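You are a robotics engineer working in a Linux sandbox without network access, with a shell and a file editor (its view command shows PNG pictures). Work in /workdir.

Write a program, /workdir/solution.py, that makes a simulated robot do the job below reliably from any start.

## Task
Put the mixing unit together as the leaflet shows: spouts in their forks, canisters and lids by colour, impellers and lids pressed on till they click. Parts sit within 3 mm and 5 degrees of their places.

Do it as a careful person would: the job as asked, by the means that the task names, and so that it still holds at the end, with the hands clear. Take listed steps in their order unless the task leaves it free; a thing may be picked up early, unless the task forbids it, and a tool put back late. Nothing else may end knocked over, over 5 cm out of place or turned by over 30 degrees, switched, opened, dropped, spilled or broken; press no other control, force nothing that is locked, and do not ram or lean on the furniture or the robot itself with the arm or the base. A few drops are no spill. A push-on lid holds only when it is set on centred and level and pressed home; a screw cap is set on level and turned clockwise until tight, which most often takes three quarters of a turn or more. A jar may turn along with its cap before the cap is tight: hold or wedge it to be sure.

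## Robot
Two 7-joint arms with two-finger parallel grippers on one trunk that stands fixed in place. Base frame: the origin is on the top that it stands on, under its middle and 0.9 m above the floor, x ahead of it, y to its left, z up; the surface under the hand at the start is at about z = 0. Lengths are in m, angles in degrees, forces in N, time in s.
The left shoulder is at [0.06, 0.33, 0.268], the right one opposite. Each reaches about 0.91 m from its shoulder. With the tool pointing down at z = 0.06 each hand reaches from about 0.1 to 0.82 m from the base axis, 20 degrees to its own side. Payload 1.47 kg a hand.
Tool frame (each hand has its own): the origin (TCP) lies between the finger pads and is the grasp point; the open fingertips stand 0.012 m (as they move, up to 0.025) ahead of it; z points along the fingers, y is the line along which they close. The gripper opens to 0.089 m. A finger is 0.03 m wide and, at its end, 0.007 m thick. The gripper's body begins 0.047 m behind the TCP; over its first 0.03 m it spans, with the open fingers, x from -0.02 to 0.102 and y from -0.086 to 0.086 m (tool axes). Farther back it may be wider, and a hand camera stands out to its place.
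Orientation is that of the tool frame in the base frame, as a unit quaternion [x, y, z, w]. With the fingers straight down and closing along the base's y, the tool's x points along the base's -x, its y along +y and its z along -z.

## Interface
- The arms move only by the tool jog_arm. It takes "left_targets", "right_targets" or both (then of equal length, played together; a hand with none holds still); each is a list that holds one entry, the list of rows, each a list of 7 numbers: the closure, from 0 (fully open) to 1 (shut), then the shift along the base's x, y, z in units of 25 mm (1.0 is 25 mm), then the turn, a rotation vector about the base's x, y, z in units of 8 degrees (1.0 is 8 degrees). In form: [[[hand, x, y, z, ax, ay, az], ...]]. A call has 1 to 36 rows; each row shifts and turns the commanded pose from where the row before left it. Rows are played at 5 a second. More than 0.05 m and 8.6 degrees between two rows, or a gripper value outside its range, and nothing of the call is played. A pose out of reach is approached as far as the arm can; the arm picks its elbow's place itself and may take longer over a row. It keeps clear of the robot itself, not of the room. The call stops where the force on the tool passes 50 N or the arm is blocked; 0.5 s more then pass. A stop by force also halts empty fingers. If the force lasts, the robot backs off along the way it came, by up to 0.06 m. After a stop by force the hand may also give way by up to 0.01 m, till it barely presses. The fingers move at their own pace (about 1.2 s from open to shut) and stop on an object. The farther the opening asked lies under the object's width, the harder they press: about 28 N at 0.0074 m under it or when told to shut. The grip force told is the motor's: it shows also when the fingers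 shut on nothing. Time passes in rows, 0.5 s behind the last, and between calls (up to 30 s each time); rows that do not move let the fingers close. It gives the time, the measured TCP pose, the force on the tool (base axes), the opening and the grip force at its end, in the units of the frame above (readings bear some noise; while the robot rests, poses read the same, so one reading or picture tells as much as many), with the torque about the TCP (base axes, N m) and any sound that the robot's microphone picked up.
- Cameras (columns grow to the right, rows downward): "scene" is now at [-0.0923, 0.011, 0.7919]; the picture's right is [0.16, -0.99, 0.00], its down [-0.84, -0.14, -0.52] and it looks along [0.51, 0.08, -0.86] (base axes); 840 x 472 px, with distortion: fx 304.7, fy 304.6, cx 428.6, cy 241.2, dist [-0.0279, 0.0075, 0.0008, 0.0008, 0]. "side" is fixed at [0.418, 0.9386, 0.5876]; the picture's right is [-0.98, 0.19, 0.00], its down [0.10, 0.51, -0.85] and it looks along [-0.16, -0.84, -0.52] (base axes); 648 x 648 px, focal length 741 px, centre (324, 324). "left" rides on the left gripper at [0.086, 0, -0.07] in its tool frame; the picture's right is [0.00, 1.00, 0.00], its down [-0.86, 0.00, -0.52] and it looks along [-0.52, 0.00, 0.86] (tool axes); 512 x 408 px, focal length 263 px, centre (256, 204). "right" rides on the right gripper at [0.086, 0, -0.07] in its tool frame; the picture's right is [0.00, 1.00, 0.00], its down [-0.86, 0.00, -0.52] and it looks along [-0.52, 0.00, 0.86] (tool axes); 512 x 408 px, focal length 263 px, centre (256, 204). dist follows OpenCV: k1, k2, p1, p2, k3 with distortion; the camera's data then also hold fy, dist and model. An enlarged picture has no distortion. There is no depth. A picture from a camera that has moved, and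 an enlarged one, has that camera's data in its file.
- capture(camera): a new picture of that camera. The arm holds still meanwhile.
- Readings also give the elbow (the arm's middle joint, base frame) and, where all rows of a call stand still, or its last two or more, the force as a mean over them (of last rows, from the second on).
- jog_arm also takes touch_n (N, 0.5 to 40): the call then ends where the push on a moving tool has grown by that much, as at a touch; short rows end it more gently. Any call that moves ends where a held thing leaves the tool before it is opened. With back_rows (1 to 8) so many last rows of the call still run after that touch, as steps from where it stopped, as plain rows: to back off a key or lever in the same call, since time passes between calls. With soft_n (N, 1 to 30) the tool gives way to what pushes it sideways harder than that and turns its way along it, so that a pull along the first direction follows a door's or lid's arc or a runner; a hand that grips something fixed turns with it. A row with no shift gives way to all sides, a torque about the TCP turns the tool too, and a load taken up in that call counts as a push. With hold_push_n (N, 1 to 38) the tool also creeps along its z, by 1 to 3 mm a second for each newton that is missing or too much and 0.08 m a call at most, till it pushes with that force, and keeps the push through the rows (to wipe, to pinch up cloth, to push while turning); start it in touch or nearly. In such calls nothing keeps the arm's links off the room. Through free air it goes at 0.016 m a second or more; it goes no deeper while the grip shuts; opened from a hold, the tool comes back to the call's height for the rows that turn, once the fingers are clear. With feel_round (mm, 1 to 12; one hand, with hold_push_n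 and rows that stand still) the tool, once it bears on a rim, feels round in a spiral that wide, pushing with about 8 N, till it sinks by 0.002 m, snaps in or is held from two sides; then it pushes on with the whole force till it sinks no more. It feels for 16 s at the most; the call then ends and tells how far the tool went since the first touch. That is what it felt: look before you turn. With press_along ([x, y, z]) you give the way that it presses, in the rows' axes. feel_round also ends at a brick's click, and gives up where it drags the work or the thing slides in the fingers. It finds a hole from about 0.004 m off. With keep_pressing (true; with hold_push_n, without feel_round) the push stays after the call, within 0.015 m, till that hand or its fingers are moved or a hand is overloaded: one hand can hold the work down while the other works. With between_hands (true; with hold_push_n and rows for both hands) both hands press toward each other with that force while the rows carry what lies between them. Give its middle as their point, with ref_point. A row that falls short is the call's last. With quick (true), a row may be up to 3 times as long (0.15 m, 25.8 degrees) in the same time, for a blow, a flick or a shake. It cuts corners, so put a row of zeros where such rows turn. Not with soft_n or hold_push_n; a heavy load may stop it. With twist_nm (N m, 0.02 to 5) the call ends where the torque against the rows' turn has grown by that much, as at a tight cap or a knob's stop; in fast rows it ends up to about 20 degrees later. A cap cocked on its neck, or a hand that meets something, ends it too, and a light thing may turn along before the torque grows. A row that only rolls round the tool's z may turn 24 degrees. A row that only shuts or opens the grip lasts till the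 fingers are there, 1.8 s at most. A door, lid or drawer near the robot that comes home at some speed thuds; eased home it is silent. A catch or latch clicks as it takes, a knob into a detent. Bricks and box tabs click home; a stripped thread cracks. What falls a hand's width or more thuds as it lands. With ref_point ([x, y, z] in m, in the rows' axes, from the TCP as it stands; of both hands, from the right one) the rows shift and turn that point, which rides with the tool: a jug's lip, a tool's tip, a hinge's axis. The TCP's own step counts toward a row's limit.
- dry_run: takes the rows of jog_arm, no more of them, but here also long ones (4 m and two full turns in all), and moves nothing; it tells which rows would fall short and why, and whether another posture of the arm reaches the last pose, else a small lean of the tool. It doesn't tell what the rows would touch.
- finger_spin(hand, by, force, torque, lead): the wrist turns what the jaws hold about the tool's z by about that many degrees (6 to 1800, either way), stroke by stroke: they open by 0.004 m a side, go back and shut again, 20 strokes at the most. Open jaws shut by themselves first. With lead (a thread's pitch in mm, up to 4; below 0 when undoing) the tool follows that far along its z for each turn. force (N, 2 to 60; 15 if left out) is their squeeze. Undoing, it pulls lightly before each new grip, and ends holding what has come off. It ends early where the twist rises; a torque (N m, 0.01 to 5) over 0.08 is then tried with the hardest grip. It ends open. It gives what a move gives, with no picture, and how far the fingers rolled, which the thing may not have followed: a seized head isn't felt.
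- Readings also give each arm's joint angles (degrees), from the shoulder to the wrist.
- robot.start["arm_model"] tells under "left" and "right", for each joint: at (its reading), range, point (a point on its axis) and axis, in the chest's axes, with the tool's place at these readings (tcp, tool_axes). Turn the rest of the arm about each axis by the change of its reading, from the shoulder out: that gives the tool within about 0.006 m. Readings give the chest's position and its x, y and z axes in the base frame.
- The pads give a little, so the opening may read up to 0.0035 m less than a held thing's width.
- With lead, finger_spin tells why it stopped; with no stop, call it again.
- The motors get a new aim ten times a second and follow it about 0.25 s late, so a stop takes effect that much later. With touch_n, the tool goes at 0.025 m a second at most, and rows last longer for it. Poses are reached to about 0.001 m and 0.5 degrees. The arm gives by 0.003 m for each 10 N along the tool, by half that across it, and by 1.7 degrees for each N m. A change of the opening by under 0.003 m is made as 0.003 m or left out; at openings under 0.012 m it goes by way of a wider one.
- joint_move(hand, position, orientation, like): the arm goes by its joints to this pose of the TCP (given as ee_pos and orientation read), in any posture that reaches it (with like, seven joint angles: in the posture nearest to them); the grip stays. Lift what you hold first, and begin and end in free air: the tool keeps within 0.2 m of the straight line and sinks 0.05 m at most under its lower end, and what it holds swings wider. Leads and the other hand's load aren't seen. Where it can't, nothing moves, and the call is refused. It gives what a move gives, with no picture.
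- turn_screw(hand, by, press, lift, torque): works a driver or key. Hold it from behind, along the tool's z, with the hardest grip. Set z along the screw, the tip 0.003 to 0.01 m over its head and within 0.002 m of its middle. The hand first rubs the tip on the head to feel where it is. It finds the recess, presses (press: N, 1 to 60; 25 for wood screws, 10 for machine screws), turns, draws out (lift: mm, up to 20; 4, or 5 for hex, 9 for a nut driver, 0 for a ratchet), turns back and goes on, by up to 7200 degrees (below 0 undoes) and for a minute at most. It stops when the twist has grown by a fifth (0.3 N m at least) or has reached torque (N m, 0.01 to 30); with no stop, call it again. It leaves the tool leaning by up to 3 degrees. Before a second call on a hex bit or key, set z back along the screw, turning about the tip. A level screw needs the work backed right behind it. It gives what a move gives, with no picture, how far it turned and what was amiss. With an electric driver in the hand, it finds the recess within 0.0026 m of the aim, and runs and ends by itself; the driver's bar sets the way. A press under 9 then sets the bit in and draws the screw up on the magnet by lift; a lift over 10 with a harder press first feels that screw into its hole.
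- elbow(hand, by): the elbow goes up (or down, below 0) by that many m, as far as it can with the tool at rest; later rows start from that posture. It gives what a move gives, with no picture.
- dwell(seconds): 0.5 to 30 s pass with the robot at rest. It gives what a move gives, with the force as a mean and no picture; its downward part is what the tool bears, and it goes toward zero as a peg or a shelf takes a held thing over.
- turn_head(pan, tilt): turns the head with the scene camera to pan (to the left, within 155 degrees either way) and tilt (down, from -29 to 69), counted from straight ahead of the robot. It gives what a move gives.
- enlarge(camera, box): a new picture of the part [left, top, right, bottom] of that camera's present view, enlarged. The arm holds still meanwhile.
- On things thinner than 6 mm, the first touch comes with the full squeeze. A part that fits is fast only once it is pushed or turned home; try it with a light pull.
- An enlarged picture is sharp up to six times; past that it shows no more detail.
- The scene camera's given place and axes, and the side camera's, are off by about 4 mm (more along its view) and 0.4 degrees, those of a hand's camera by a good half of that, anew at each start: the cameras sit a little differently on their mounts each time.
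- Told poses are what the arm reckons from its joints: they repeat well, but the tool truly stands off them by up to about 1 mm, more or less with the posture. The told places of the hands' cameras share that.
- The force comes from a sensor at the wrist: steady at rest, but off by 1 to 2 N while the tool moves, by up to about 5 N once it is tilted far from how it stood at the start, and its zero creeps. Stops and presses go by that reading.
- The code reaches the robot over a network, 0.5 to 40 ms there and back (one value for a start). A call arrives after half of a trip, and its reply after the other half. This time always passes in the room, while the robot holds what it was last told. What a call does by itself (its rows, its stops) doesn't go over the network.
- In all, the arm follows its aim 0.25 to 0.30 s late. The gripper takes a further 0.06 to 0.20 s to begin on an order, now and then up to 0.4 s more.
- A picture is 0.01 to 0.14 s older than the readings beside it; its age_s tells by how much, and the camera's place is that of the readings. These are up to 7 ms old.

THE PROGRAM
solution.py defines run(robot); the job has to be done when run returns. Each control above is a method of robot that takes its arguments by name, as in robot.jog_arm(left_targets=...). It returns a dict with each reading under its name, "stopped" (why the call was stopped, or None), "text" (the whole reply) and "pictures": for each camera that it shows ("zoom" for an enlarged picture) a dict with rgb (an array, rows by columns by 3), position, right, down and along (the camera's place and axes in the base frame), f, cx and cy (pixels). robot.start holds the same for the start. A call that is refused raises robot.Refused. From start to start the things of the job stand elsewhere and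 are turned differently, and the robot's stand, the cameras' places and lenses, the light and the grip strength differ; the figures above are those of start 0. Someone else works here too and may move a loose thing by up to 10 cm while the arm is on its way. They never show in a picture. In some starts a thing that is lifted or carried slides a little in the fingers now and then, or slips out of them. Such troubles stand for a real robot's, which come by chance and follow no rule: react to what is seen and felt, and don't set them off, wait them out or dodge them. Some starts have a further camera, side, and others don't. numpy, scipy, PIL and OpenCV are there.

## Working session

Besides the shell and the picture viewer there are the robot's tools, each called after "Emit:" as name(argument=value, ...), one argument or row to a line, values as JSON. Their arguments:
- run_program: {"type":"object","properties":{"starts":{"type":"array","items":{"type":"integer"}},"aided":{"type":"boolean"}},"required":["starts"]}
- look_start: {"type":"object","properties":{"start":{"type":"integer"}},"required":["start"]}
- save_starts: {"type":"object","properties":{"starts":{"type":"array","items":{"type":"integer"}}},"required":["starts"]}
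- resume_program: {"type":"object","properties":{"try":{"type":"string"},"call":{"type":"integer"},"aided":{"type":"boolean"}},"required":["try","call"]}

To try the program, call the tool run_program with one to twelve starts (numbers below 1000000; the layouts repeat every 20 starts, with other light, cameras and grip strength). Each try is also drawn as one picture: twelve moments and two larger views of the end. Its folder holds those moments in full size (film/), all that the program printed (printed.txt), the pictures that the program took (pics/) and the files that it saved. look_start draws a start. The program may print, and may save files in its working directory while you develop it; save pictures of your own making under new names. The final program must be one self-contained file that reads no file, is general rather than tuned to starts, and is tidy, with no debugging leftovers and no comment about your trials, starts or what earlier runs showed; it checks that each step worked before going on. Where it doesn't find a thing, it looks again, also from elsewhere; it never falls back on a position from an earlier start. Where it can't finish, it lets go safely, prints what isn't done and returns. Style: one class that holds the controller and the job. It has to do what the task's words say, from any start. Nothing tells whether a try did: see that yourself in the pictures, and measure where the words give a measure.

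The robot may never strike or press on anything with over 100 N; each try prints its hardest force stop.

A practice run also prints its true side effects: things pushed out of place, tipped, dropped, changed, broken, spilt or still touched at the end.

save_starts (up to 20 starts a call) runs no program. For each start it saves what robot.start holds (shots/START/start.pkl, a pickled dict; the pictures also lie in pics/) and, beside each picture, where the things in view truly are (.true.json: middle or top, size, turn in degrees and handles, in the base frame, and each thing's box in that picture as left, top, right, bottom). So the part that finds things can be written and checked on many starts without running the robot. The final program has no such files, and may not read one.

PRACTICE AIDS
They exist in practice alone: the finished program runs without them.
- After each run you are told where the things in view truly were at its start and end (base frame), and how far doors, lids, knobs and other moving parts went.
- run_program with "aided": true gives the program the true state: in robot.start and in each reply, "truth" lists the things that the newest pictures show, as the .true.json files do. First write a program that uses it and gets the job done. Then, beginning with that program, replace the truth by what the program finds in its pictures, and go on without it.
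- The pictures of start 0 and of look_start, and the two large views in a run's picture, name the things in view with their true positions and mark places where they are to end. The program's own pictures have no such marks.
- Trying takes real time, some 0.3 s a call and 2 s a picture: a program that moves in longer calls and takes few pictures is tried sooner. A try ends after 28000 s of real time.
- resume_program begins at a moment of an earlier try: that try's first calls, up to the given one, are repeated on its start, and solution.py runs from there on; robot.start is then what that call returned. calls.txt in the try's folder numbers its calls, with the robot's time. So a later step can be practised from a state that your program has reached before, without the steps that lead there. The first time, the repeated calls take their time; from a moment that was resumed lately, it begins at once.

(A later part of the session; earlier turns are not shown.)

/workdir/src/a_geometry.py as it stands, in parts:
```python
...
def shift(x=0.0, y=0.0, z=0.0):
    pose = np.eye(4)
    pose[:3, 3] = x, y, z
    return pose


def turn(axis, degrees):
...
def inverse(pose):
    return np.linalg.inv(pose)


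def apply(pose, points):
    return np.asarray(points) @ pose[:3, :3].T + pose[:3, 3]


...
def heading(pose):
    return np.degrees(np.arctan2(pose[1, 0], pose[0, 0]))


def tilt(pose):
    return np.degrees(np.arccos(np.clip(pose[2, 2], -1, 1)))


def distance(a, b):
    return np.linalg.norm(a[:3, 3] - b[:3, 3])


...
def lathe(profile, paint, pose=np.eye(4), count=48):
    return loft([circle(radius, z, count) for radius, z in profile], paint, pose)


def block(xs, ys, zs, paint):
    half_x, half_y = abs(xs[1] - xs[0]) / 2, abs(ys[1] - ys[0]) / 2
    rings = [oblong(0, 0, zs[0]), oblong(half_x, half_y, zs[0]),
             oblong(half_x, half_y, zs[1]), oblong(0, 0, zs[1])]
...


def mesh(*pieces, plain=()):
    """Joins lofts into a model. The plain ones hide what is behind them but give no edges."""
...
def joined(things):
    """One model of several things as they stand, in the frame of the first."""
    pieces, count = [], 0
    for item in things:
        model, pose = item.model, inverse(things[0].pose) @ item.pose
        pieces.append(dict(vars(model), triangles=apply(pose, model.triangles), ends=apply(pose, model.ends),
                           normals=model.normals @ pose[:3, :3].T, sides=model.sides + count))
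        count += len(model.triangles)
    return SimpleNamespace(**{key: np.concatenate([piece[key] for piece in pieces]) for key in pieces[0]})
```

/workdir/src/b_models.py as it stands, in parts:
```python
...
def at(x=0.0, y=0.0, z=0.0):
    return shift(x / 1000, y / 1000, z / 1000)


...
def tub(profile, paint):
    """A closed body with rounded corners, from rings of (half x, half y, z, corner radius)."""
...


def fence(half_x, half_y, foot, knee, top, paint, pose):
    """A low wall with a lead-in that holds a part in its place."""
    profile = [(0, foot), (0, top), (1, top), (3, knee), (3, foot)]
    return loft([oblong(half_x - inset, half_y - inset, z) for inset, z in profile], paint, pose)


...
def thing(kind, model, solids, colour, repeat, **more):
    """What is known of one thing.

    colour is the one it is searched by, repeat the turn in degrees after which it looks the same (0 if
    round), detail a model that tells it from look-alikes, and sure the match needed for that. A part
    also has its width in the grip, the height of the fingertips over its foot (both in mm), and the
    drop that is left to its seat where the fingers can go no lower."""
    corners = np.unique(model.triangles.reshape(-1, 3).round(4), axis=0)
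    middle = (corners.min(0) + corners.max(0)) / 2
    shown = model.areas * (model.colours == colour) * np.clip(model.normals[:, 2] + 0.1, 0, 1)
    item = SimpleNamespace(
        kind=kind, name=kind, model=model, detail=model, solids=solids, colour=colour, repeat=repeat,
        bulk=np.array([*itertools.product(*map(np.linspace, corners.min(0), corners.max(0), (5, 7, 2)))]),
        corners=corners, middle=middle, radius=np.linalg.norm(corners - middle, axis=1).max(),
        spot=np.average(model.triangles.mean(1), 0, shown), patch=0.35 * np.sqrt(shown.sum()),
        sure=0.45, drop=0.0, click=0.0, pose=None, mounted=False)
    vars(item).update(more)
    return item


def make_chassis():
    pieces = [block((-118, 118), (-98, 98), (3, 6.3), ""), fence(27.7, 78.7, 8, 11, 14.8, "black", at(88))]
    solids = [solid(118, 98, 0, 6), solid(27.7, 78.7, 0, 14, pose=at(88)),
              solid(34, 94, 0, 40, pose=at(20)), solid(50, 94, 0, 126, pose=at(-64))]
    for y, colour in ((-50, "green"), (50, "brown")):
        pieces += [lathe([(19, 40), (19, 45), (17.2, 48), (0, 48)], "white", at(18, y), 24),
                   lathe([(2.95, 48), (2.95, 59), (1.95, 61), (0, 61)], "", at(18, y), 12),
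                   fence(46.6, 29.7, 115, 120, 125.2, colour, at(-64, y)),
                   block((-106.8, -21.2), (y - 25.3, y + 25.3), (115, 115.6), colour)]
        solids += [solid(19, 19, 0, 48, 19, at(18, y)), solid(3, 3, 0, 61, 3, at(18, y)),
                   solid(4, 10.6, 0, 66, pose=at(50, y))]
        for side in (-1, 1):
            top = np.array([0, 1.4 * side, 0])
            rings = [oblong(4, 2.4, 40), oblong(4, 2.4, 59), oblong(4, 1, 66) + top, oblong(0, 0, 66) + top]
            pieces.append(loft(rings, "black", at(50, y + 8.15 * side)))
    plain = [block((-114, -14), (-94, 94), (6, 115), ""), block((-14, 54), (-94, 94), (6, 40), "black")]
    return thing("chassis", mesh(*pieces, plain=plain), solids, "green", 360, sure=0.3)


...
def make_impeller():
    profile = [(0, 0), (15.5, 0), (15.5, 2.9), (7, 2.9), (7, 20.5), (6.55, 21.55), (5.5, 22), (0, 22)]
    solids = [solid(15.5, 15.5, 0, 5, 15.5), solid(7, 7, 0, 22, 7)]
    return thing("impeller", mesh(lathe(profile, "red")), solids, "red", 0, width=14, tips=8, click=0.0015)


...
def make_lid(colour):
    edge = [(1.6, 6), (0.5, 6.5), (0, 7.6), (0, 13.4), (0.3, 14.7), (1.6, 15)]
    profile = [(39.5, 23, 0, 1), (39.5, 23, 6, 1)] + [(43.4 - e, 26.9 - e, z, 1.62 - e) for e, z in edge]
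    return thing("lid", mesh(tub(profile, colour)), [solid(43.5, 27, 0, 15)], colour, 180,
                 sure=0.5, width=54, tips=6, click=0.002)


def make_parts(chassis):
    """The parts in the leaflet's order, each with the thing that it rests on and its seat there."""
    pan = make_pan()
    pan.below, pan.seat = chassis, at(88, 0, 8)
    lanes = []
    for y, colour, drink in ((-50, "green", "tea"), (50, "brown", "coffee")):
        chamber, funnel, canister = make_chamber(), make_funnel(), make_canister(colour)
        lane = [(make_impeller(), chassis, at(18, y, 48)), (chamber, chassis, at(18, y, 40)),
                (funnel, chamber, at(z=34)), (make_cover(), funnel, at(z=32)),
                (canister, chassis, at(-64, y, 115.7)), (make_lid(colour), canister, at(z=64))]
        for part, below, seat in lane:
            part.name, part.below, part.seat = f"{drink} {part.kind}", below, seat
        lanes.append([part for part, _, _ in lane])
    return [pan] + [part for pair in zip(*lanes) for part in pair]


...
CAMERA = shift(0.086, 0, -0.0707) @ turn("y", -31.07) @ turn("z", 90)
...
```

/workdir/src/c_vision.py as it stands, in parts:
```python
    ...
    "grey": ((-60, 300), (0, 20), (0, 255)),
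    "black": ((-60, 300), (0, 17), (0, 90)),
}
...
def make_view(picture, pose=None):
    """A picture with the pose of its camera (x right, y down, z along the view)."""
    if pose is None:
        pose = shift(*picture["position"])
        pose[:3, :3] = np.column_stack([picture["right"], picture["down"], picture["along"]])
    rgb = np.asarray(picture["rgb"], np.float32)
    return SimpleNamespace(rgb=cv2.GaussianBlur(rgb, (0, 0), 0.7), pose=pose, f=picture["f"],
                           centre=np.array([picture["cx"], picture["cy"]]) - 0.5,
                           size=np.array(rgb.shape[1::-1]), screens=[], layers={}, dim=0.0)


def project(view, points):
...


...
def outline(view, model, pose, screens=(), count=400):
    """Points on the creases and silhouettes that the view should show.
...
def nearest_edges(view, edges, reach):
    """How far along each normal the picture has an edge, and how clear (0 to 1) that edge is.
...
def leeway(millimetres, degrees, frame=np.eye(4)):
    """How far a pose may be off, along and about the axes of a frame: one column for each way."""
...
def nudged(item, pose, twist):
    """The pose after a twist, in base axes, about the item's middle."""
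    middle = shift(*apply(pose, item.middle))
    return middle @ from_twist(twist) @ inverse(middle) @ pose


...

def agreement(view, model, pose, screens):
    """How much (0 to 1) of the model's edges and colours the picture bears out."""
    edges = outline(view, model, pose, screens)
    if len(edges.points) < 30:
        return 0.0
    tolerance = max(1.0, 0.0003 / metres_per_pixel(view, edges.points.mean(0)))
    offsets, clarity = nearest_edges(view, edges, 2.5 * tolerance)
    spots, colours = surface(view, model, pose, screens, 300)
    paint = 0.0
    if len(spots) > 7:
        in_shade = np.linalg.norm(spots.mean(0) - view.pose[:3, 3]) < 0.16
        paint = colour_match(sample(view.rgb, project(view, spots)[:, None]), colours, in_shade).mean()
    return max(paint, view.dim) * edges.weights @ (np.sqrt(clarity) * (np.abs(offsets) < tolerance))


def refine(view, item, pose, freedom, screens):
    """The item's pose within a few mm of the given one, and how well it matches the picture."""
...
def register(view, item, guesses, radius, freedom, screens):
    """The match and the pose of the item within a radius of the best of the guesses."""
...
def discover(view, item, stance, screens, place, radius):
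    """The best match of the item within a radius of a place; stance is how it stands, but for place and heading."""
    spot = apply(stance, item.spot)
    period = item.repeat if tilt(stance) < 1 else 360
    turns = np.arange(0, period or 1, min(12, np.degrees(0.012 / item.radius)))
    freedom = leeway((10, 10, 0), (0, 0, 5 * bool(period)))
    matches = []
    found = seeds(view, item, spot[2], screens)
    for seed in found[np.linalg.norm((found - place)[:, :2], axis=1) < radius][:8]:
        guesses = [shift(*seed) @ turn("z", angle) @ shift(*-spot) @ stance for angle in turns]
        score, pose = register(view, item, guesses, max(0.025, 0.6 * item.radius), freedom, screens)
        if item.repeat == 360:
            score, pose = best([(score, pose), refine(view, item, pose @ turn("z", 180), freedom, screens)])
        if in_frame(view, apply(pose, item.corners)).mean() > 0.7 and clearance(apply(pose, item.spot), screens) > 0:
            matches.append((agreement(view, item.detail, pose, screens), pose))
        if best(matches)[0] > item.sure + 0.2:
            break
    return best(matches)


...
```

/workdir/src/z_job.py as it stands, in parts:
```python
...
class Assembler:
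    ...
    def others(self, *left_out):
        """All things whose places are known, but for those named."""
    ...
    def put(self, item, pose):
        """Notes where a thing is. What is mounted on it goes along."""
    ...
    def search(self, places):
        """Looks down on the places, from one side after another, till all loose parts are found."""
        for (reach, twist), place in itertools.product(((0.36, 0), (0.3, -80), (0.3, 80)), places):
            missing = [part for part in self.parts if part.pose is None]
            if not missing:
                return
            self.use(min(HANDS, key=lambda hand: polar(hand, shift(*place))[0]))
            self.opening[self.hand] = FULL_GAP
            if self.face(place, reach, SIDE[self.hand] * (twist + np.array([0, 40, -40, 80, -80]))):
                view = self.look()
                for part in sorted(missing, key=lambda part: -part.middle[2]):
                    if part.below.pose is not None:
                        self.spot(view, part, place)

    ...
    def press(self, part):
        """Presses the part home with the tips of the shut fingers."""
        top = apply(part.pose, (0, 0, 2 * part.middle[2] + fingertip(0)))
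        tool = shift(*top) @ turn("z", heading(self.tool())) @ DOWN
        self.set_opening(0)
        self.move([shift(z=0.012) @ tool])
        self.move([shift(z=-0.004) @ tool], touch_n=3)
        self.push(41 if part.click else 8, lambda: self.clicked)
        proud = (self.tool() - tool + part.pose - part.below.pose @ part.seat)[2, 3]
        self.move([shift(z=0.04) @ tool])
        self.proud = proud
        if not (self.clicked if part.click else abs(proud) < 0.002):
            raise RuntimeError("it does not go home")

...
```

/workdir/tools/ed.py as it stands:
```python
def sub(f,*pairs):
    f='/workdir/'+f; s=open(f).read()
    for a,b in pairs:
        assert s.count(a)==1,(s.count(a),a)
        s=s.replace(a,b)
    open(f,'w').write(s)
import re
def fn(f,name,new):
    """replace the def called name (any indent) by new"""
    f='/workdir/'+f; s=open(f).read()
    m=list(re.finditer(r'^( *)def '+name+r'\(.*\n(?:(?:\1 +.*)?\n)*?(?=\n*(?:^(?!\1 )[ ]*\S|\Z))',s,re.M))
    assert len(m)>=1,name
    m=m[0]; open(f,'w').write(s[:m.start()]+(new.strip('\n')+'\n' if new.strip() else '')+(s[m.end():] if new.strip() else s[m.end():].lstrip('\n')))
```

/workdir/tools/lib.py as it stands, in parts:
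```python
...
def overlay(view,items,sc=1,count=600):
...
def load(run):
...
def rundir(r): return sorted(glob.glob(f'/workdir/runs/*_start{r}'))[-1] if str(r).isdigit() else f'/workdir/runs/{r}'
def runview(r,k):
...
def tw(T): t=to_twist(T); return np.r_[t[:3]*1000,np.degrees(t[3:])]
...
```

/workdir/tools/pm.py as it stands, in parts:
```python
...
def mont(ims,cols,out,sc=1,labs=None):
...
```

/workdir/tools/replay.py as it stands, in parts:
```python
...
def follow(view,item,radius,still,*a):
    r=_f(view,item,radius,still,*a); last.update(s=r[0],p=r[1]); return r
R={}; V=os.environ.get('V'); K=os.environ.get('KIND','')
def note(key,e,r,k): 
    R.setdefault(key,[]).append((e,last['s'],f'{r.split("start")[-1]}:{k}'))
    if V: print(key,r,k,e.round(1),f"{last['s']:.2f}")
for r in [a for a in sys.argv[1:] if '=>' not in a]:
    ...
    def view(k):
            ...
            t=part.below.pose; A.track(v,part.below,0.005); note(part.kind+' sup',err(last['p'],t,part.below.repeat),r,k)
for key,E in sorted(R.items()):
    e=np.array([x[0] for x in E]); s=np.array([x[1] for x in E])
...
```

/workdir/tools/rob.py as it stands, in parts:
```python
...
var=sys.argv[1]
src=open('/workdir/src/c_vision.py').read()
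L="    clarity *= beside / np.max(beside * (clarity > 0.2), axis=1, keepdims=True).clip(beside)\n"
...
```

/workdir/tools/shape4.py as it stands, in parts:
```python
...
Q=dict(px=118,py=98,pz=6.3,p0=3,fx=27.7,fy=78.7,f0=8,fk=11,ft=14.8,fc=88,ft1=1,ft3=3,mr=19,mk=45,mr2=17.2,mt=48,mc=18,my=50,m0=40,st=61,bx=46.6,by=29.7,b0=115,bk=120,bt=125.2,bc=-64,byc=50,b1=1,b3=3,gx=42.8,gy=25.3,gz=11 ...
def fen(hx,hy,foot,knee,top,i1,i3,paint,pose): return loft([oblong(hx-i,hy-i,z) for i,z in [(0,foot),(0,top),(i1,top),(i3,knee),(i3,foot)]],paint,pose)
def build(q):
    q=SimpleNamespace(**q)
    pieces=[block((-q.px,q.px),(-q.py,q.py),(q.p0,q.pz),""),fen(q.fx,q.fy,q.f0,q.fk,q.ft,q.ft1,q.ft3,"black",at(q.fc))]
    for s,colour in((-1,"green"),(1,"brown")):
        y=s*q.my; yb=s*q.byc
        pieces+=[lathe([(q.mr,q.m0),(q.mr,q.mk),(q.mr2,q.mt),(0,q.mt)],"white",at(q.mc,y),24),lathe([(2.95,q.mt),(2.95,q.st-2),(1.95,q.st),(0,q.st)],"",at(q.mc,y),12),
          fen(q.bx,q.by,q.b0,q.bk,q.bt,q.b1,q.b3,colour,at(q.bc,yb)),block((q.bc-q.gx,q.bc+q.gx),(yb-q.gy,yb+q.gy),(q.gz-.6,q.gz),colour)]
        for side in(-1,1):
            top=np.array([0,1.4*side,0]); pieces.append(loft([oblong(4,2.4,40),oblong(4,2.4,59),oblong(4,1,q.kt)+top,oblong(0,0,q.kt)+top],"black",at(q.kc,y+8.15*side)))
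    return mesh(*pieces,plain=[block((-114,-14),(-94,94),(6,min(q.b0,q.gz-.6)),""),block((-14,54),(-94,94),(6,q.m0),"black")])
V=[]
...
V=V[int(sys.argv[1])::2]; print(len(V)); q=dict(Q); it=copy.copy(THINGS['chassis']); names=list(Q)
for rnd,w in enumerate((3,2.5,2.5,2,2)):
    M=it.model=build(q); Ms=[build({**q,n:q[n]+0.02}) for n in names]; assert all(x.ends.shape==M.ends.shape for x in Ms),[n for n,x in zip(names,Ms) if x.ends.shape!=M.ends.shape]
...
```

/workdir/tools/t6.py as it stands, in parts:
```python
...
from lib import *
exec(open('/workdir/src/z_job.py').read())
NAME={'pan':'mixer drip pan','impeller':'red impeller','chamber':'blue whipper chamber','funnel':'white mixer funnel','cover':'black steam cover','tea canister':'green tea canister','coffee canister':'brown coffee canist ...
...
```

View /workdir/tmp/m.png

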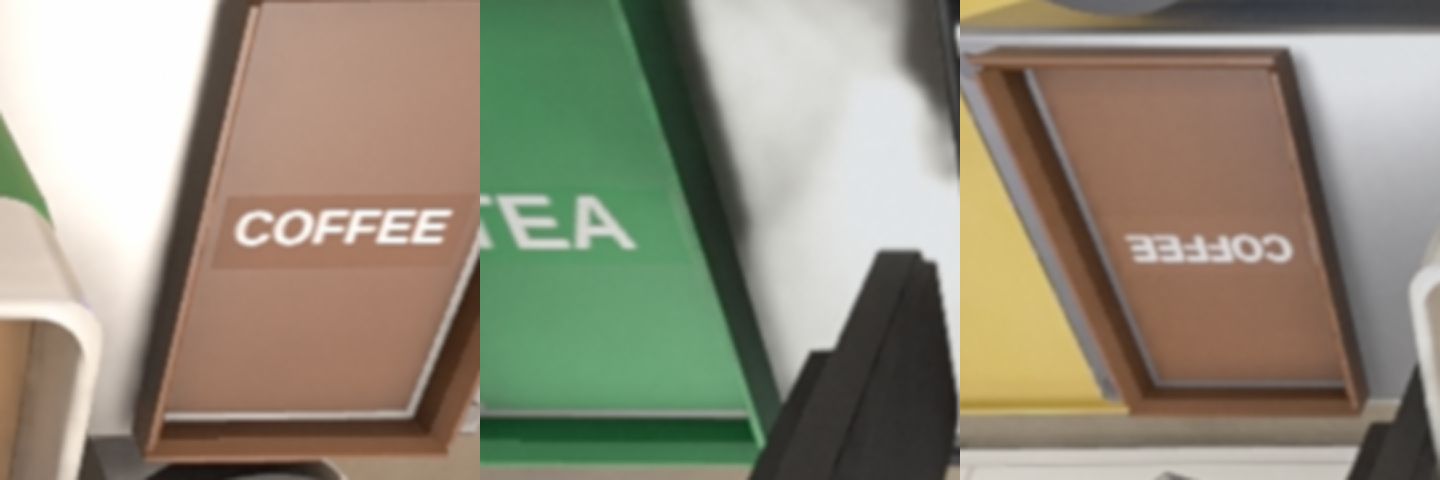

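```bash
cd /workdir/tools; export OMP_NUM_THREADS=1; python - <<'E'
from ed import *
sub('tools/shape4.py',('(0,top),(i1,top),(i3,knee),(i3,foot)]','(0,top),(i3,knee),(i3,foot),(0,foot)]'),('lathe([(q.mr,q.m0)','lathe([(0,q.m0),(q.mr,q.m0)'),
('def fen(','Q.update(px=117.4,py=97.2,pz=6.8,fx=27.3,fy=78.4,ft=14,ft3=2.3,mr2=18,bx=45.7,by=29.4,bt=124.2,b3=2.5,gx=41.2,gy=24.7,gz=116,b0=115.7)\ndef fen('),('(q.gz-.6,q.gz)','(q.gz-.1,q.gz)'),('min(q.b0,q.gz-.6)','115'),('(3,2.5,2.5,2,2)','(3,2.5,2.5,2,2,2,2)'))
E
python shape4.py 0 > ../tmp/a.txt 2>&1 & python shape4.py 1 > ../tmp/b.txt 2>&1; wait; cat ../tmp/[ab].txt
```

```text
46
0.721 0.741 0.743 0.746 0.744 0.744 0.743 px=117.5(+0.1) py=97.4(+0.2) pz=6.7(-0.1) p0=3.1(+0.1) fx=27.3(+0.0) fy=78.4(-0.0) f0=8.4(+0.4) fk=11.1(+0.1) ft=13.7(-0.3) fc=87.9(-0.1) ft1=1.0(+0.0) ft3=2.0(-0.3) mr=19.0(+0.0) mk=45.0(-0.0) mr2=18.1(+0.1) mt=48.0(-0.0) mc=18.1(+0.1) my=50.1(+0.1) m0=40.0(+0.0) st=60.7(-0.3) bx=45.8(+0.1) by=29.4(-0.0) b0=116.2(+0.5) bk=120.0(-0.0) bt=124.1(-0.1) bc=-63.9(+0.1) byc=49.9(-0.1) b1=1.0(+0.0) b3=2.2(-0.3) gx=41.3(+0.1) gy=24.6(-0.1) gz=115.8(-0.2) kc=50.0(-0.0) kt=65.7(-0.3)
46
0.713 0.735 0.734 0.734 0.736 0.736 0.733 px=117.5(+0.1) py=97.3(+0.1) pz=6.8(+0.0) p0=3.2(+0.2) fx=27.4(+0.1) fy=78.5(+0.1) f0=8.5(+0.5) fk=11.1(+0.1) ft=13.7(-0.3) fc=87.9(-0.1) ft1=1.0(+0.0) ft3=2.1(-0.2) mr=19.0(+0.0) mk=45.0(-0.0) mr2=18.1(+0.1) mt=48.1(+0.1) mc=18.1(+0.1) my=50.1(+0.1) m0=40.0(+0.0) st=60.7(-0.3) bx=45.8(+0.1) by=29.4(-0.0) b0=116.2(+0.5) bk=120.3(+0.3) bt=124.1(-0.1) bc=-64.0(+0.0) byc=49.9(-0.1) b1=1.0(+0.0) b3=2.2(-0.3) gx=41.2(+0.0) gy=24.6(-0.1) gz=115.9(-0.1) kc=49.9(-0.1) kt=65.7(-0.3)
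```

```bash
cd /workdir/tools; export OMP_NUM_THREADS=1; python - <<'E'
from ed import *
sub('src/b_models.py',('[(0, foot), (0, top), (1, top), (3, knee), (3, foot)]','[(0, foot), (0, top), (2.2, knee), (2.2, foot), (0, foot)]'),
('block((-118, 118), (-98, 98), (3, 6.3), ""), fence(27.7, 78.7, 8, 11, 14.8,','block((-117.5, 117.5), (-97.4, 97.4), (3, 6.8), ""), fence(27.3, 78.4, 8.3, 11, 13.7,'),
('[(19, 40), (19, 45), (17.2, 48), (0, 48)]','[(0, 40), (19, 40), (19, 45), (18.1, 48), (0, 48)]'),
('fence(46.6, 29.7, 115, 120, 125.2,','fence(45.8, 29.4, 116.1, 120, 124.1,'),
('block((-106.8, -21.2), (y - 25.3, y + 25.3), (115, 115.6)','block((-105.2, -22.8), (y - 24.6, y + 24.6), (115.8, 116)'),
('(6, 115), ""','(6, 115.8), ""'),('at(-64, y, 115.7)','at(-64, y, 116)'))
sub('src/z_job.py',('125.2','124.1'))
sub('tools/replay.py',("[:5])","[:3])"))
E
cat > rp.sh <<'E'
#!/bin/bash
# rp.sh "runsA" "runsB" [a=>b...]: two replays in parallel, merged table
cd /workdir/tools; export OMP_NUM_THREADS=1; a=$1; b=$2; shift 2
OUT=a python replay.py "$@" $a & OUT=b python replay.py "$@" $b; wait; python replay.py
E
chmod +x rp.sh; python - <<'E'
from ed import *
sub('tools/replay.py',("for key,E in sorted(R.items()):","""if os.environ.get('OUT'): pickle.dump(R,open(f"/workdir/tmp/rp_{os.environ['OUT']}.pkl",'wb')); R={}
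elif len(sys.argv)==1:
    for o in 'ab':
        for key,E in pickle.load(open(f'/workdir/tmp/rp_{o}.pkl','rb')).items(): R.setdefault(key,[]).extend(E)
for key,E in sorted(R.items()):"""))
E
CAL=1 ./rp.sh "40 41 44 46 47 59" "48 50 51 53"; python - <<'E'
from lib import *
D=np.array([tw(c) for f in glob.glob('/workdir/tmp/cal_021*.pkl') for c in pickle.load(open(f,'rb'))[0].values() if np.abs(c-np.eye(4)).max()>0]); print(D.mean(0),D.std(0))
E
```

```text
cal             n 20 med [ 0.1 -0.1] sd [0.3 0.2] s 0.68 min 0.55@40:r
cal view        n 60 med [-0. -0.] sd [0.2 0.2] s 0.68 min 0.35@46:3
canister grip   n  8 med [-1.2 -0.1] sd [0.6 0.2] s 0.67 min 0.56@44:56
canister held   n 16 med [-0.  0.] sd [0. 0.] s 0.69 min 0.62@53:65
canister hover  n  8 med [-1.   0.1] sd [0.6 0.3] s 0.77 min 0.65@44:55
canister sup    n 16 med [-0.2  0.4] sd [0.6 0.4] s 0.50 min 0.37@44:57
chamber grip    n 13 med [-0.7 -0.2] sd [0.6 0.1] s 0.69 min 0.42@41:31 41:31[0.5,-0.0,-0.0,0.0,-161.6]
chamber held    n 26 med [ 0. -0.] sd [1.1 0. ] s 0.57 min 0.24@46:46 41:33[-5.8,0.1,11.2,31.9,0.3]
chamber hover   n 13 med [-0.6 -0.1] sd [0.5 0.4] s 0.75 min 0.28@41:30 41:30[0.8,-0.6,0.0,0.0,-161.7]
chamber sup     n 26 med [-0.1  0.1] sd [0.6 0.4] s 0.71 min 0.42@50:29
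cover grip      n  9 med [-0.2 -0.1] sd [0.6 0.1] s 0.58 min 0.55@53:53
cover held      n 18 med [-0. -0.] sd [0.3 0.1] s 0.70 min 0.56@51:47 50:48[-1.1,-0.3,5.9,0.7,0.0] 50:49[-0.1,0.0,6.8,0.1,0.0]
cover hover     n  9 med [0.  0.2] sd [0.4 0.2] s 0.72 min 0.35@48:45
cover sup       n 18 med [-1.   0.1] sd [0.8 0.9] s 0.67 min 0.43@48:47 50:48[-2.4,1.9,0.0,0.0,0.0] 50:49[-2.4,2.2,0.0,0.0,0.0] 51:47[-1.8,-0.6,0.0,0.0,0.0]
funnel grip     n 10 med [-0.4 -0.2] sd [0.8 0.1] s 0.80 min 0.74@53:48
funnel held     n 20 med [0.1 0. ] sd [0.2 0. ] s 0.80 min 0.65@51:43
funnel hover    n 10 med [0.1 0.2] sd [0.4 0.2] s 0.84 min 0.72@51:40
funnel sup      n 20 med [-0.7  0.1] sd [0.6 0.6] s 0.81 min 0.65@51:42 50:38[-1.9,0.7,0.0,0.0,-0.0] 50:39[-2.3,0.9,0.0,0.0,-0.0] 50:43[-1.9,1.1,0.0,0.0,0.4]
impeller grip   n 18 med [-0.1 -0.2] sd [0.4 0.2] s 0.56 min 0.45@46:33
impeller held   n 30 med [-0.  -0.1] sd [0.3 0.2] s 0.58 min 0.42@50:19 47:24[1.0,-0.2,-2.0,10.2,0.0] 47:25[1.0,-0.1,-1.9,10.2,0.0]
impeller hover  n 18 med [0.1 0.2] sd [0.3 0.2] s 0.76 min 0.75@50:16
impeller sup    n 30 med [-0.1  0.1] sd [0.4 0.3] s 0.67 min 0.48@48:18
lid grip        n  8 med [-0.2 -0. ] sd [0.6 0.1] s 0.57 min 0.43@44:71
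lid held        n 16 med [-0.4  0. ] sd [0.4 0.1] s 0.67 min 0.44@51:72
lid hover       n  8 med [-0.2 -0. ] sd [0.5 0.3] s 0.80 min 0.68@51:70
lid sup         n 16 med [-0.5 -0.3] sd [0.6 0.4] s 0.70 min 0.44@48:73
pan grip        n 10 med [-0.2 -0.1] sd [0.4 0.3] s 0.71 min 0.36@44:11
pan held        n 16 med [ 0. -0.] sd [0.3 0.1] s 0.73 min 0.47@44:12
pan hover       n 10 med [-0.   0.2] sd [0.3 0.4] s 0.79 min 0.62@48:10
pan sup         n 16 med [-0.2  0.2] sd [0.4 0.8] s 0.66 min 0.47@44:13 50:14[-1.1,1.9,0.0,0.0,0.1]
[ 0.58  0.26  0.38  0.    0.01 -0.01] [0.97 1.19 2.08 0.1  0.07 0.04]
```

```bash
cd /workdir/tools; export OMP_NUM_THREADS=1; python - <<'E'
from ed import *
sub('src/c_vision.py',("    middle = shift(*apply(pose, item.middle))\n","    middle = shift(*apply(pose, (0, 0, item.height / 2)))\n"))
sub('src/b_models.py',("corners=corners, middle=middle, radius","corners=corners, height=corners[:, 2].max(), radius"))
sub('src/z_job.py',("-part.middle[2]","-part.height"),("2 * part.middle[2]","part.height"))
sub('tools/replay.py',("last.update(s=r[0],p=r[1])","last.update(s=r[0],p=r[1],v=view,it=item)"),
("    if V: print","""    if R[key][-1][2] in os.environ.get('SHOW','').split(',') and ('sup' in key)==bool(os.environ.get('SUP')): pickle.dump((overlay(last['v'],[(last['it'].model,last['p'])],1,400),f"{key} {r}:{k} {last['s']:.2f}"),open(f'/workdir/tmp/rs_{r}_{k}.pkl','wb'))
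    if V: print"""),
("elif len(sys.argv)==1:\n","""elif len(sys.argv)==1:
    I=[pickle.load(open(f,'rb')) for f in sorted(glob.glob('/workdir/tmp/rs_*.pkl'))]; os.system('rm -f /workdir/tmp/rs_*')
    if I: mont([i[0] for i in I],3,'/workdir/tmp/m.png',1,[i[1] for i in I])
"""))
E
SHOW=46:46,47:24,47:23,48:45,44:71,44:11 ./rp.sh "41 44" "46 47 48" | grep "chamber hover"
```

```text
chamber hover   n  7 med [-0.6 -0.1] sd [0.6 0.4] s 0.76 min 0.49@41:30
```

View /workdir/tmp/m.png

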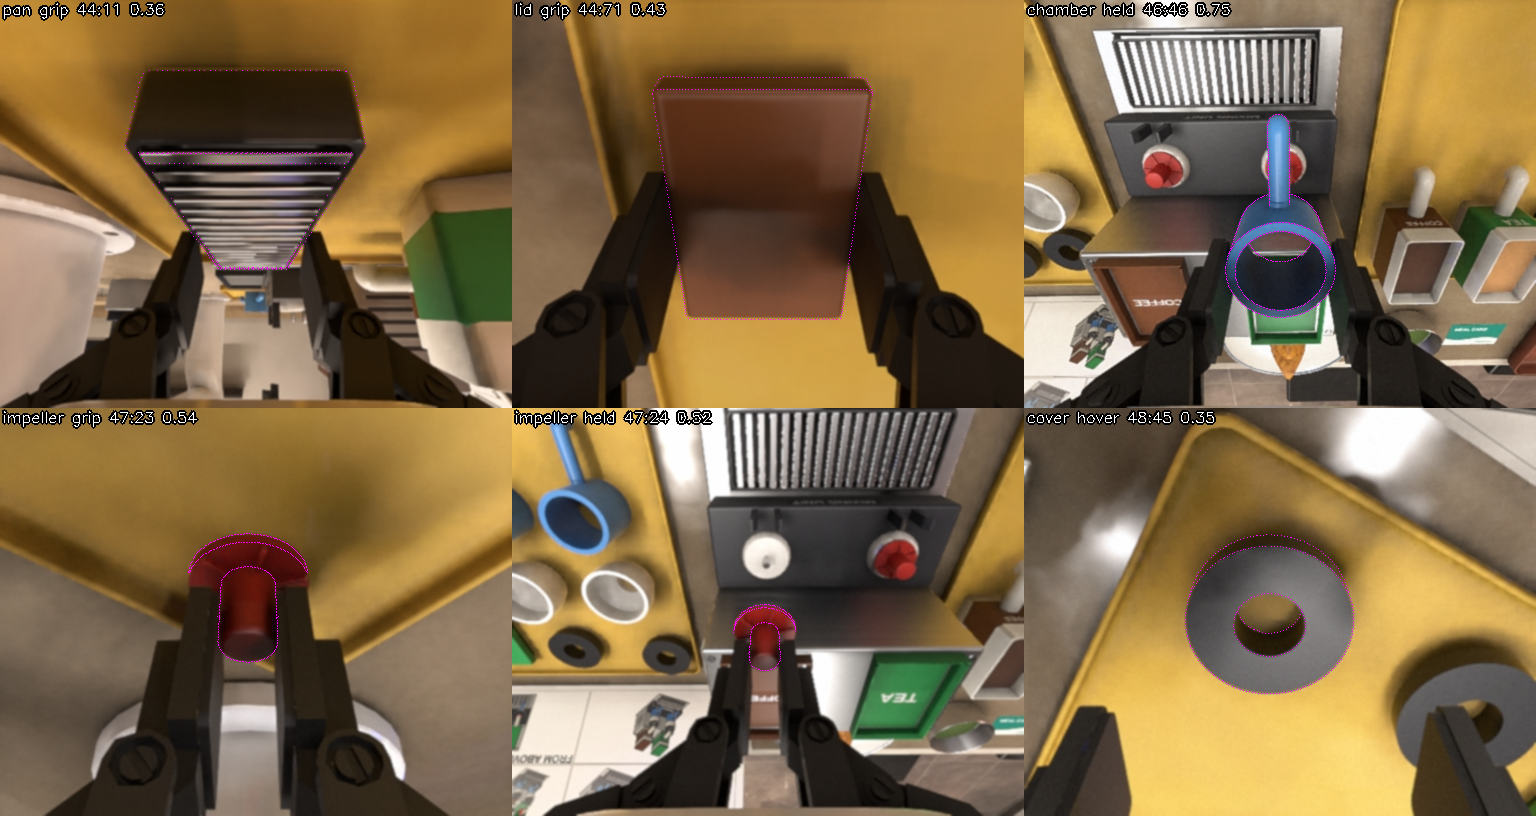

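```bash
cd /workdir/tools; export OMP_NUM_THREADS=1; cat > shape5.py <<'E'
from lib import *
kind=sys.argv[1]
if kind=='impeller':
    Q=dict(R=15.5,z0=0,z1=2.9,R1=15.4,zi=3.0,r=7,z2=20.5,r3=6.55,z3=21.55,r4=5.5,z4=22)
    def build(q,c): q=SimpleNamespace(**q); return mesh(lathe([(0,q.z0),(q.R,q.z0),(q.R1,q.z1),(q.r,q.zi),(q.r,q.z2),(q.r3,q.z3),(q.r4,q.z4),(0,q.z4)],"red"))
if kind=='lid':
    Q=dict(hx=43.4,hy=26.9,z1=6.5,e1=.5,z2=7.6,z3=13.4,z4=14.7,e4=.3)
    def build(q,c):
        q=SimpleNamespace(**q); edge=[(1.6,6),(q.e1,q.z1),(0,q.z2),(0,q.z3),(q.e4,q.z4),(1.6,15)]
        return mesh(tub([(39.5,23,0,1),(39.5,23,6,1)]+[(q.hx-e,q.hy-e,z,1.62-e) for e,z in edge],c))
V=[]
for r in (40,41,44,46,47,48,50,51,53,59):
    P=pickle.load(open(rundir(r)+'/pics.pkl','rb')); C,chp=pickle.load(open(f'/workdir/tmp/cal_{os.path.basename(rundir(r))}.pkl','rb'))
    for k,m in enumerate(P):
        if m['step'].startswith('plan') and kind in m['step'] and m['fits'][0][1]>0.27:
            v,T,m=runview(r,k); v.pose=m['tool']@CAMERA@C[m['cam']]; n,s,p=m['fits'][0]; v.c=THINGS[n].colour; v.p=shift(p[0,3],p[1,3],.004)@turn('z',heading(p)); v.dim=1; v.r=(r,k); V.append(v)
print(len(V)); q=dict(Q); it=copy.copy(THINGS['tea '+kind]); names=list(Q)
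for rnd,w in enumerate((5,4,3,3,3,3)):
    Ms=[build({**q,n:q[n]+0.01},'red') for n in names]; M=build(q,'red'); Mc={c:build(q,c) for c in set(v.c for v in V)}
    D=np.array([x.ends-M.ends if x.ends.shape==M.ends.shape else 0*M.ends for x in Ms])/0.01; D[np.abs(D)>0.003]=0; H=np.eye(len(Q))*300; g=300*np.array([Q[n]-q[n] for n in names],float); S=[]
    for v in V:
        M=it.model=Mc[v.c]; s,v.p=refine(v,it,v.p,leeway((3,3,0),(0,0,2*bool(it.repeat))),[]); S.append(s)
        e=outline(v,M,v.p,[],500); off,cl=nearest_edges(v,e,w); loc=apply(inverse(v.p),e.points)
        a=M.ends[:,0]; d=M.ends[:,1]-a; t=(((loc[:,None]-a)*d).sum(2)/(d*d).sum(1)).clip(0,1); j=np.linalg.norm(a+t[...,None]*d-loc[:,None],axis=2).argmin(1); t=t[np.arange(len(j)),j][:,None]
        dl=D[:,j,0]*(1-t)+D[:,j,1]*t; J=((project(v,apply(v.p,loc+0.01*dl))-e.pixels)*e.normals).sum(2)/0.01
        W=cl/(1+(off/w*2)**2)**2; H+=(J*W)@J.T; g+=J@(W*off)
    for n,dq in zip(names,np.linalg.solve(H,g)): q[n]+=dq
    print(np.mean(S).round(3),end=' ')
print(*[f'{n}={q[n]:.1f}({q[n]-Q[n]:+.1f})' for n in names])
if kind=='impeller':
  ims=[]
  for v in V[4:8]+V[-8:-4]:
    u=project(v,apply(v.p,(0,0,.011))).astype(int); w=75; v.rgb=255*(v.rgb/255)**.6
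    ims.append(overlay(v,[(it.model,v.p)],2,60)[2*(u[1]-w):2*(u[1]+w),2*(u[0]-w):2*(u[0]+w)])
  mont(ims,4,'/workdir/tmp/m.png',1,['']*8)
E
python shape5.py impeller > ../tmp/a.txt 2>&1 & python shape5.py lid > ../tmp/b.txt 2>&1; wait; cat ../tmp/[ab].txt
```

```text
42
0.711 0.744 0.76 0.767 0.751 0.751 R=15.3(-0.2) z0=-0.3(-0.3) z1=2.9(+0.0) R1=15.5(+0.1) zi=2.6(-0.4) r=6.7(-0.3) z2=20.5(-0.0) r3=6.7(+0.1) z3=21.3(-0.2) r4=5.5(+0.0) z4=22.0(-0.0)
16
0.645 0.777 0.778 0.78 0.78 0.781 hx=43.2(-0.2) hy=26.8(-0.1) z1=6.4(-0.1) e1=0.4(-0.1) z2=7.6(+0.0) z3=13.4(+0.0) z4=14.4(-0.3) e4=0.5(+0.2)
```

View /workdir/tmp/m.png

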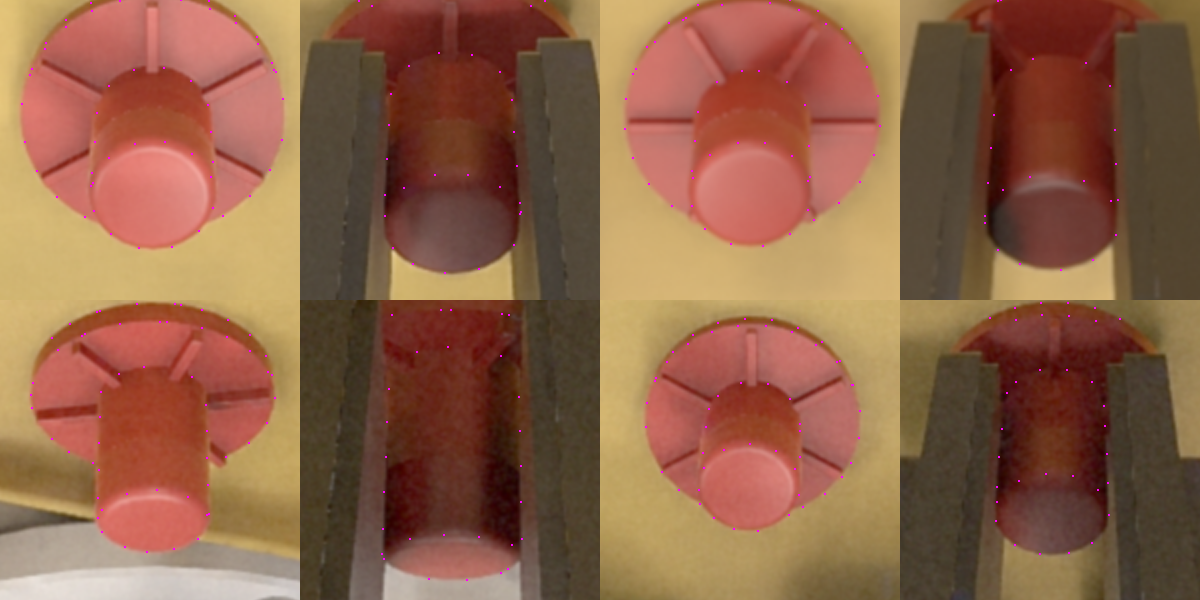

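```bash
cd /workdir/tools; export OMP_NUM_THREADS=1; python - <<'E'
from ed import *
sub('src/b_models.py',('(15.5, 0), (15.5, 2.9), (7, 2.9), (7, 20.5), (6.55, 21.55), (5.5, 22)','(15.4, 0), (15.4, 2.9), (6.8, 2.9), (6.8, 20.5), (6.45, 21.5), (5.5, 22)'),
('(43.4 - e, 26.9 - e','(43.25 - e, 26.85 - e'))
fn('src/c_vision.py','follow','''
def follow(view, item, radius, freedoms, turns, screens):
    """The match and the pose of an item that may have stayed, shifted, or made one of the turns as well.

    Each of the three cases has its freedom, and has to match clearly better than the one before."""
    match = refine(view, item, item.pose, freedoms[0], screens)
    turned = [nudged(item, item.pose, np.r_[0, 0, 0, np.radians(swing)]) for swing in turns]
    for guesses, freedom in zip(([item.pose], [item.pose, *turned]), freedoms[1:]):
        if match[0] < 0.75:
            other = register(view, item, guesses, radius, freedom, screens)
            if other[0] > match[0] + 0.1 + 4 * distance(match[1], other[1]):
                match = other
    return match
''')
sub('src/c_vision.py',(', dim=0.0)',')'),('def agreement(view, model, pose, screens):','def agreement(view, model, pose, screens, colour_share=0.45):'),
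('return max(paint, view.dim) * edges','return (1 - colour_share * (1 - paint)) * edges'),
('agreement(view, item.detail, pose, screens)','agreement(view, item.detail, pose, screens, 0.9)'),('(0, 17), (0, 90))','(0, 17), (0, 100))'))
fn('src/z_job.py','track','''
    def assembly(self, item):
        """A thing as it is seen, the chassis along with its parts, and the other things that may hide it."""
        group = [item] + [part for part in self.parts[1:] if part.mounted and item is self.chassis]
        return SimpleNamespace(**dict(vars(item), model=joined(group))), self.others(*group)

    def track(self, view, item, radius=0.011):
        """Measures a thing that is near where it was last seen. Tells whether it is there."""
        spin = 3 * bool(item.repeat)
        level, free = leeway((5, 5, 0), (0, 0, spin)), leeway((5, 5, 5), (4, 4, spin), item.pose)
        turns = [angle * item.pose[:3, 2] for angle in range(10, item.repeat, 10)]
        if item is self.held:
            tool, spin = self.tool(), spin * (item.kind == "chamber")
            still, free = leeway((0.2, 0.3, 0), (0, 0, spin), tool), leeway((4, 0.3, 4), (0.3, 2, spin), tool)
            turns = [angle * tool[:3, 1] for angle in range(-80, 81, 8)] + turns * bool(spin)
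            freedoms = still, free, free
        elif item is self.chassis or item.mounted:
            freedoms = level, level
        else:
            freedoms = (level, level, free) if tilt(item.pose) < 1 else (free,) * 3
        whole, screens = self.assembly(item)
        score, pose = follow(view, whole, radius, freedoms, turns, screens)
        if score > 0.33:
            self.put(item, pose)
        return score > 0.33
''')
sub('src/a_geometry.py',("        model, pose = item.model, inverse(things[0].pose) @ item.pose\n","        model, pose = item.model, inverse(things[0].pose) @ item.pose if pieces else np.eye(4)\n"))
E
KIND=lid TH=1.2 ./rp.sh "44 48" "51 53" | grep lid; KIND=lid TH=1.2 ./rp.sh "44 48" "51 53" "(0.3, 14.7)=>(0.5, 14.4)" | grep lid;  KIND=lid TH=1.2 ./rp.sh "44 48" "51 53" "(0.3, 14.7)=>(0.5, 14.4)" "(28, 62), (40, 200)=>(28, 75), (40, 200)" | grep lid
```

```text
lid grip        n  8 med [ 0. -0.] sd [0.5 0.1] s 0.82 min 0.69@48:71
lid held        n 16 med [-0.2  0. ] sd [0.1 0. ] s 0.72 min 0.57@44:73
lid hover       n  8 med [-0.1  0. ] sd [0.5 0.3] s 0.88 min 0.81@48:65
lid sup         n 16 med [-0.5 -0.3] sd [0.6 0.4] s 0.75 min 0.49@48:73 48:72[-1.3,-0.7,0.0,0.0,0.2] 48:73[-1.3,-0.8,0.0,0.0,0.2] 53:80[-0.9,-0.8,0.0,0.0,0.5]
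lid grip        n  8 med [-0.6 -0.1] sd [2.1 0.1] s 0.79 min 0.62@44:71 44:71[-3.2,-0.2,-1.1,1.8,-0.0] 48:71[-4.3,0.0,-2.8,0.6,-0.5] 51:71[-5.0,-0.2,-2.7,0.9,-0.2]
lid held        n 16 med [-0.1  0.1] sd [0.5 0.1] s 0.72 min 0.46@44:73 48:72[1.0,0.2,1.8,1.0,0.0] 48:73[0.9,0.1,1.8,1.0,-0.0] 51:72[0.9,0.0,1.5,0.9,0.0]
lid hover       n  8 med [-0.7  0.3] sd [1.4 0.3] s 0.97 min 0.86@53:77 44:70[-2.0,0.1,-0.6,2.2,-0.1] 48:70[-2.6,0.4,-2.8,0.6,-0.3] 51:70[-3.1,0.4,-2.7,0.9,-0.2]
lid sup         n 16 med [-0.5 -0.3] sd [0.6 0.4] s 0.73 min 0.47@48:73 48:72[-1.3,-0.7,0.0,0.0,0.2] 48:73[-1.3,-0.8,0.0,0.0,0.2] 53:80[-0.9,-0.8,0.0,0.0,0.5]
lid grip        n  8 med [-0.6 -0.1] sd [2.1 0.1] s 0.80 min 0.62@44:71 44:71[-3.2,-0.2,-1.1,1.8,-0.0] 48:71[-4.3,0.0,-2.8,0.6,-0.5] 51:71[-5.0,-0.1,-2.6,0.9,-0.2]
lid held        n 16 med [-0.1  0.1] sd [0.5 0.1] s 0.73 min 0.46@44:73 48:72[1.1,0.2,1.8,1.0,0.0] 48:73[0.9,0.1,1.8,1.0,-0.0] 51:72[0.9,0.0,1.5,0.9,0.0]
lid hover       n  8 med [-0.7  0.3] sd [1.4 0.3] s 0.97 min 0.86@53:77 44:70[-2.0,0.1,-0.6,2.2,-0.1] 48:70[-2.6,0.4,-2.8,0.6,-0.3] 51:70[-3.1,0.4,-2.6,0.9,-0.1]
lid sup         n 16 med [-0.5 -0.3] sd [0.6 0.4] s 0.73 min 0.47@48:73 48:72[-1.3,-0.7,0.0,0.0,0.2] 48:73[-1.3,-0.8,0.0,0.0,0.2] 53:80[-0.9,-0.8,0.0,0.0,0.5]
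```

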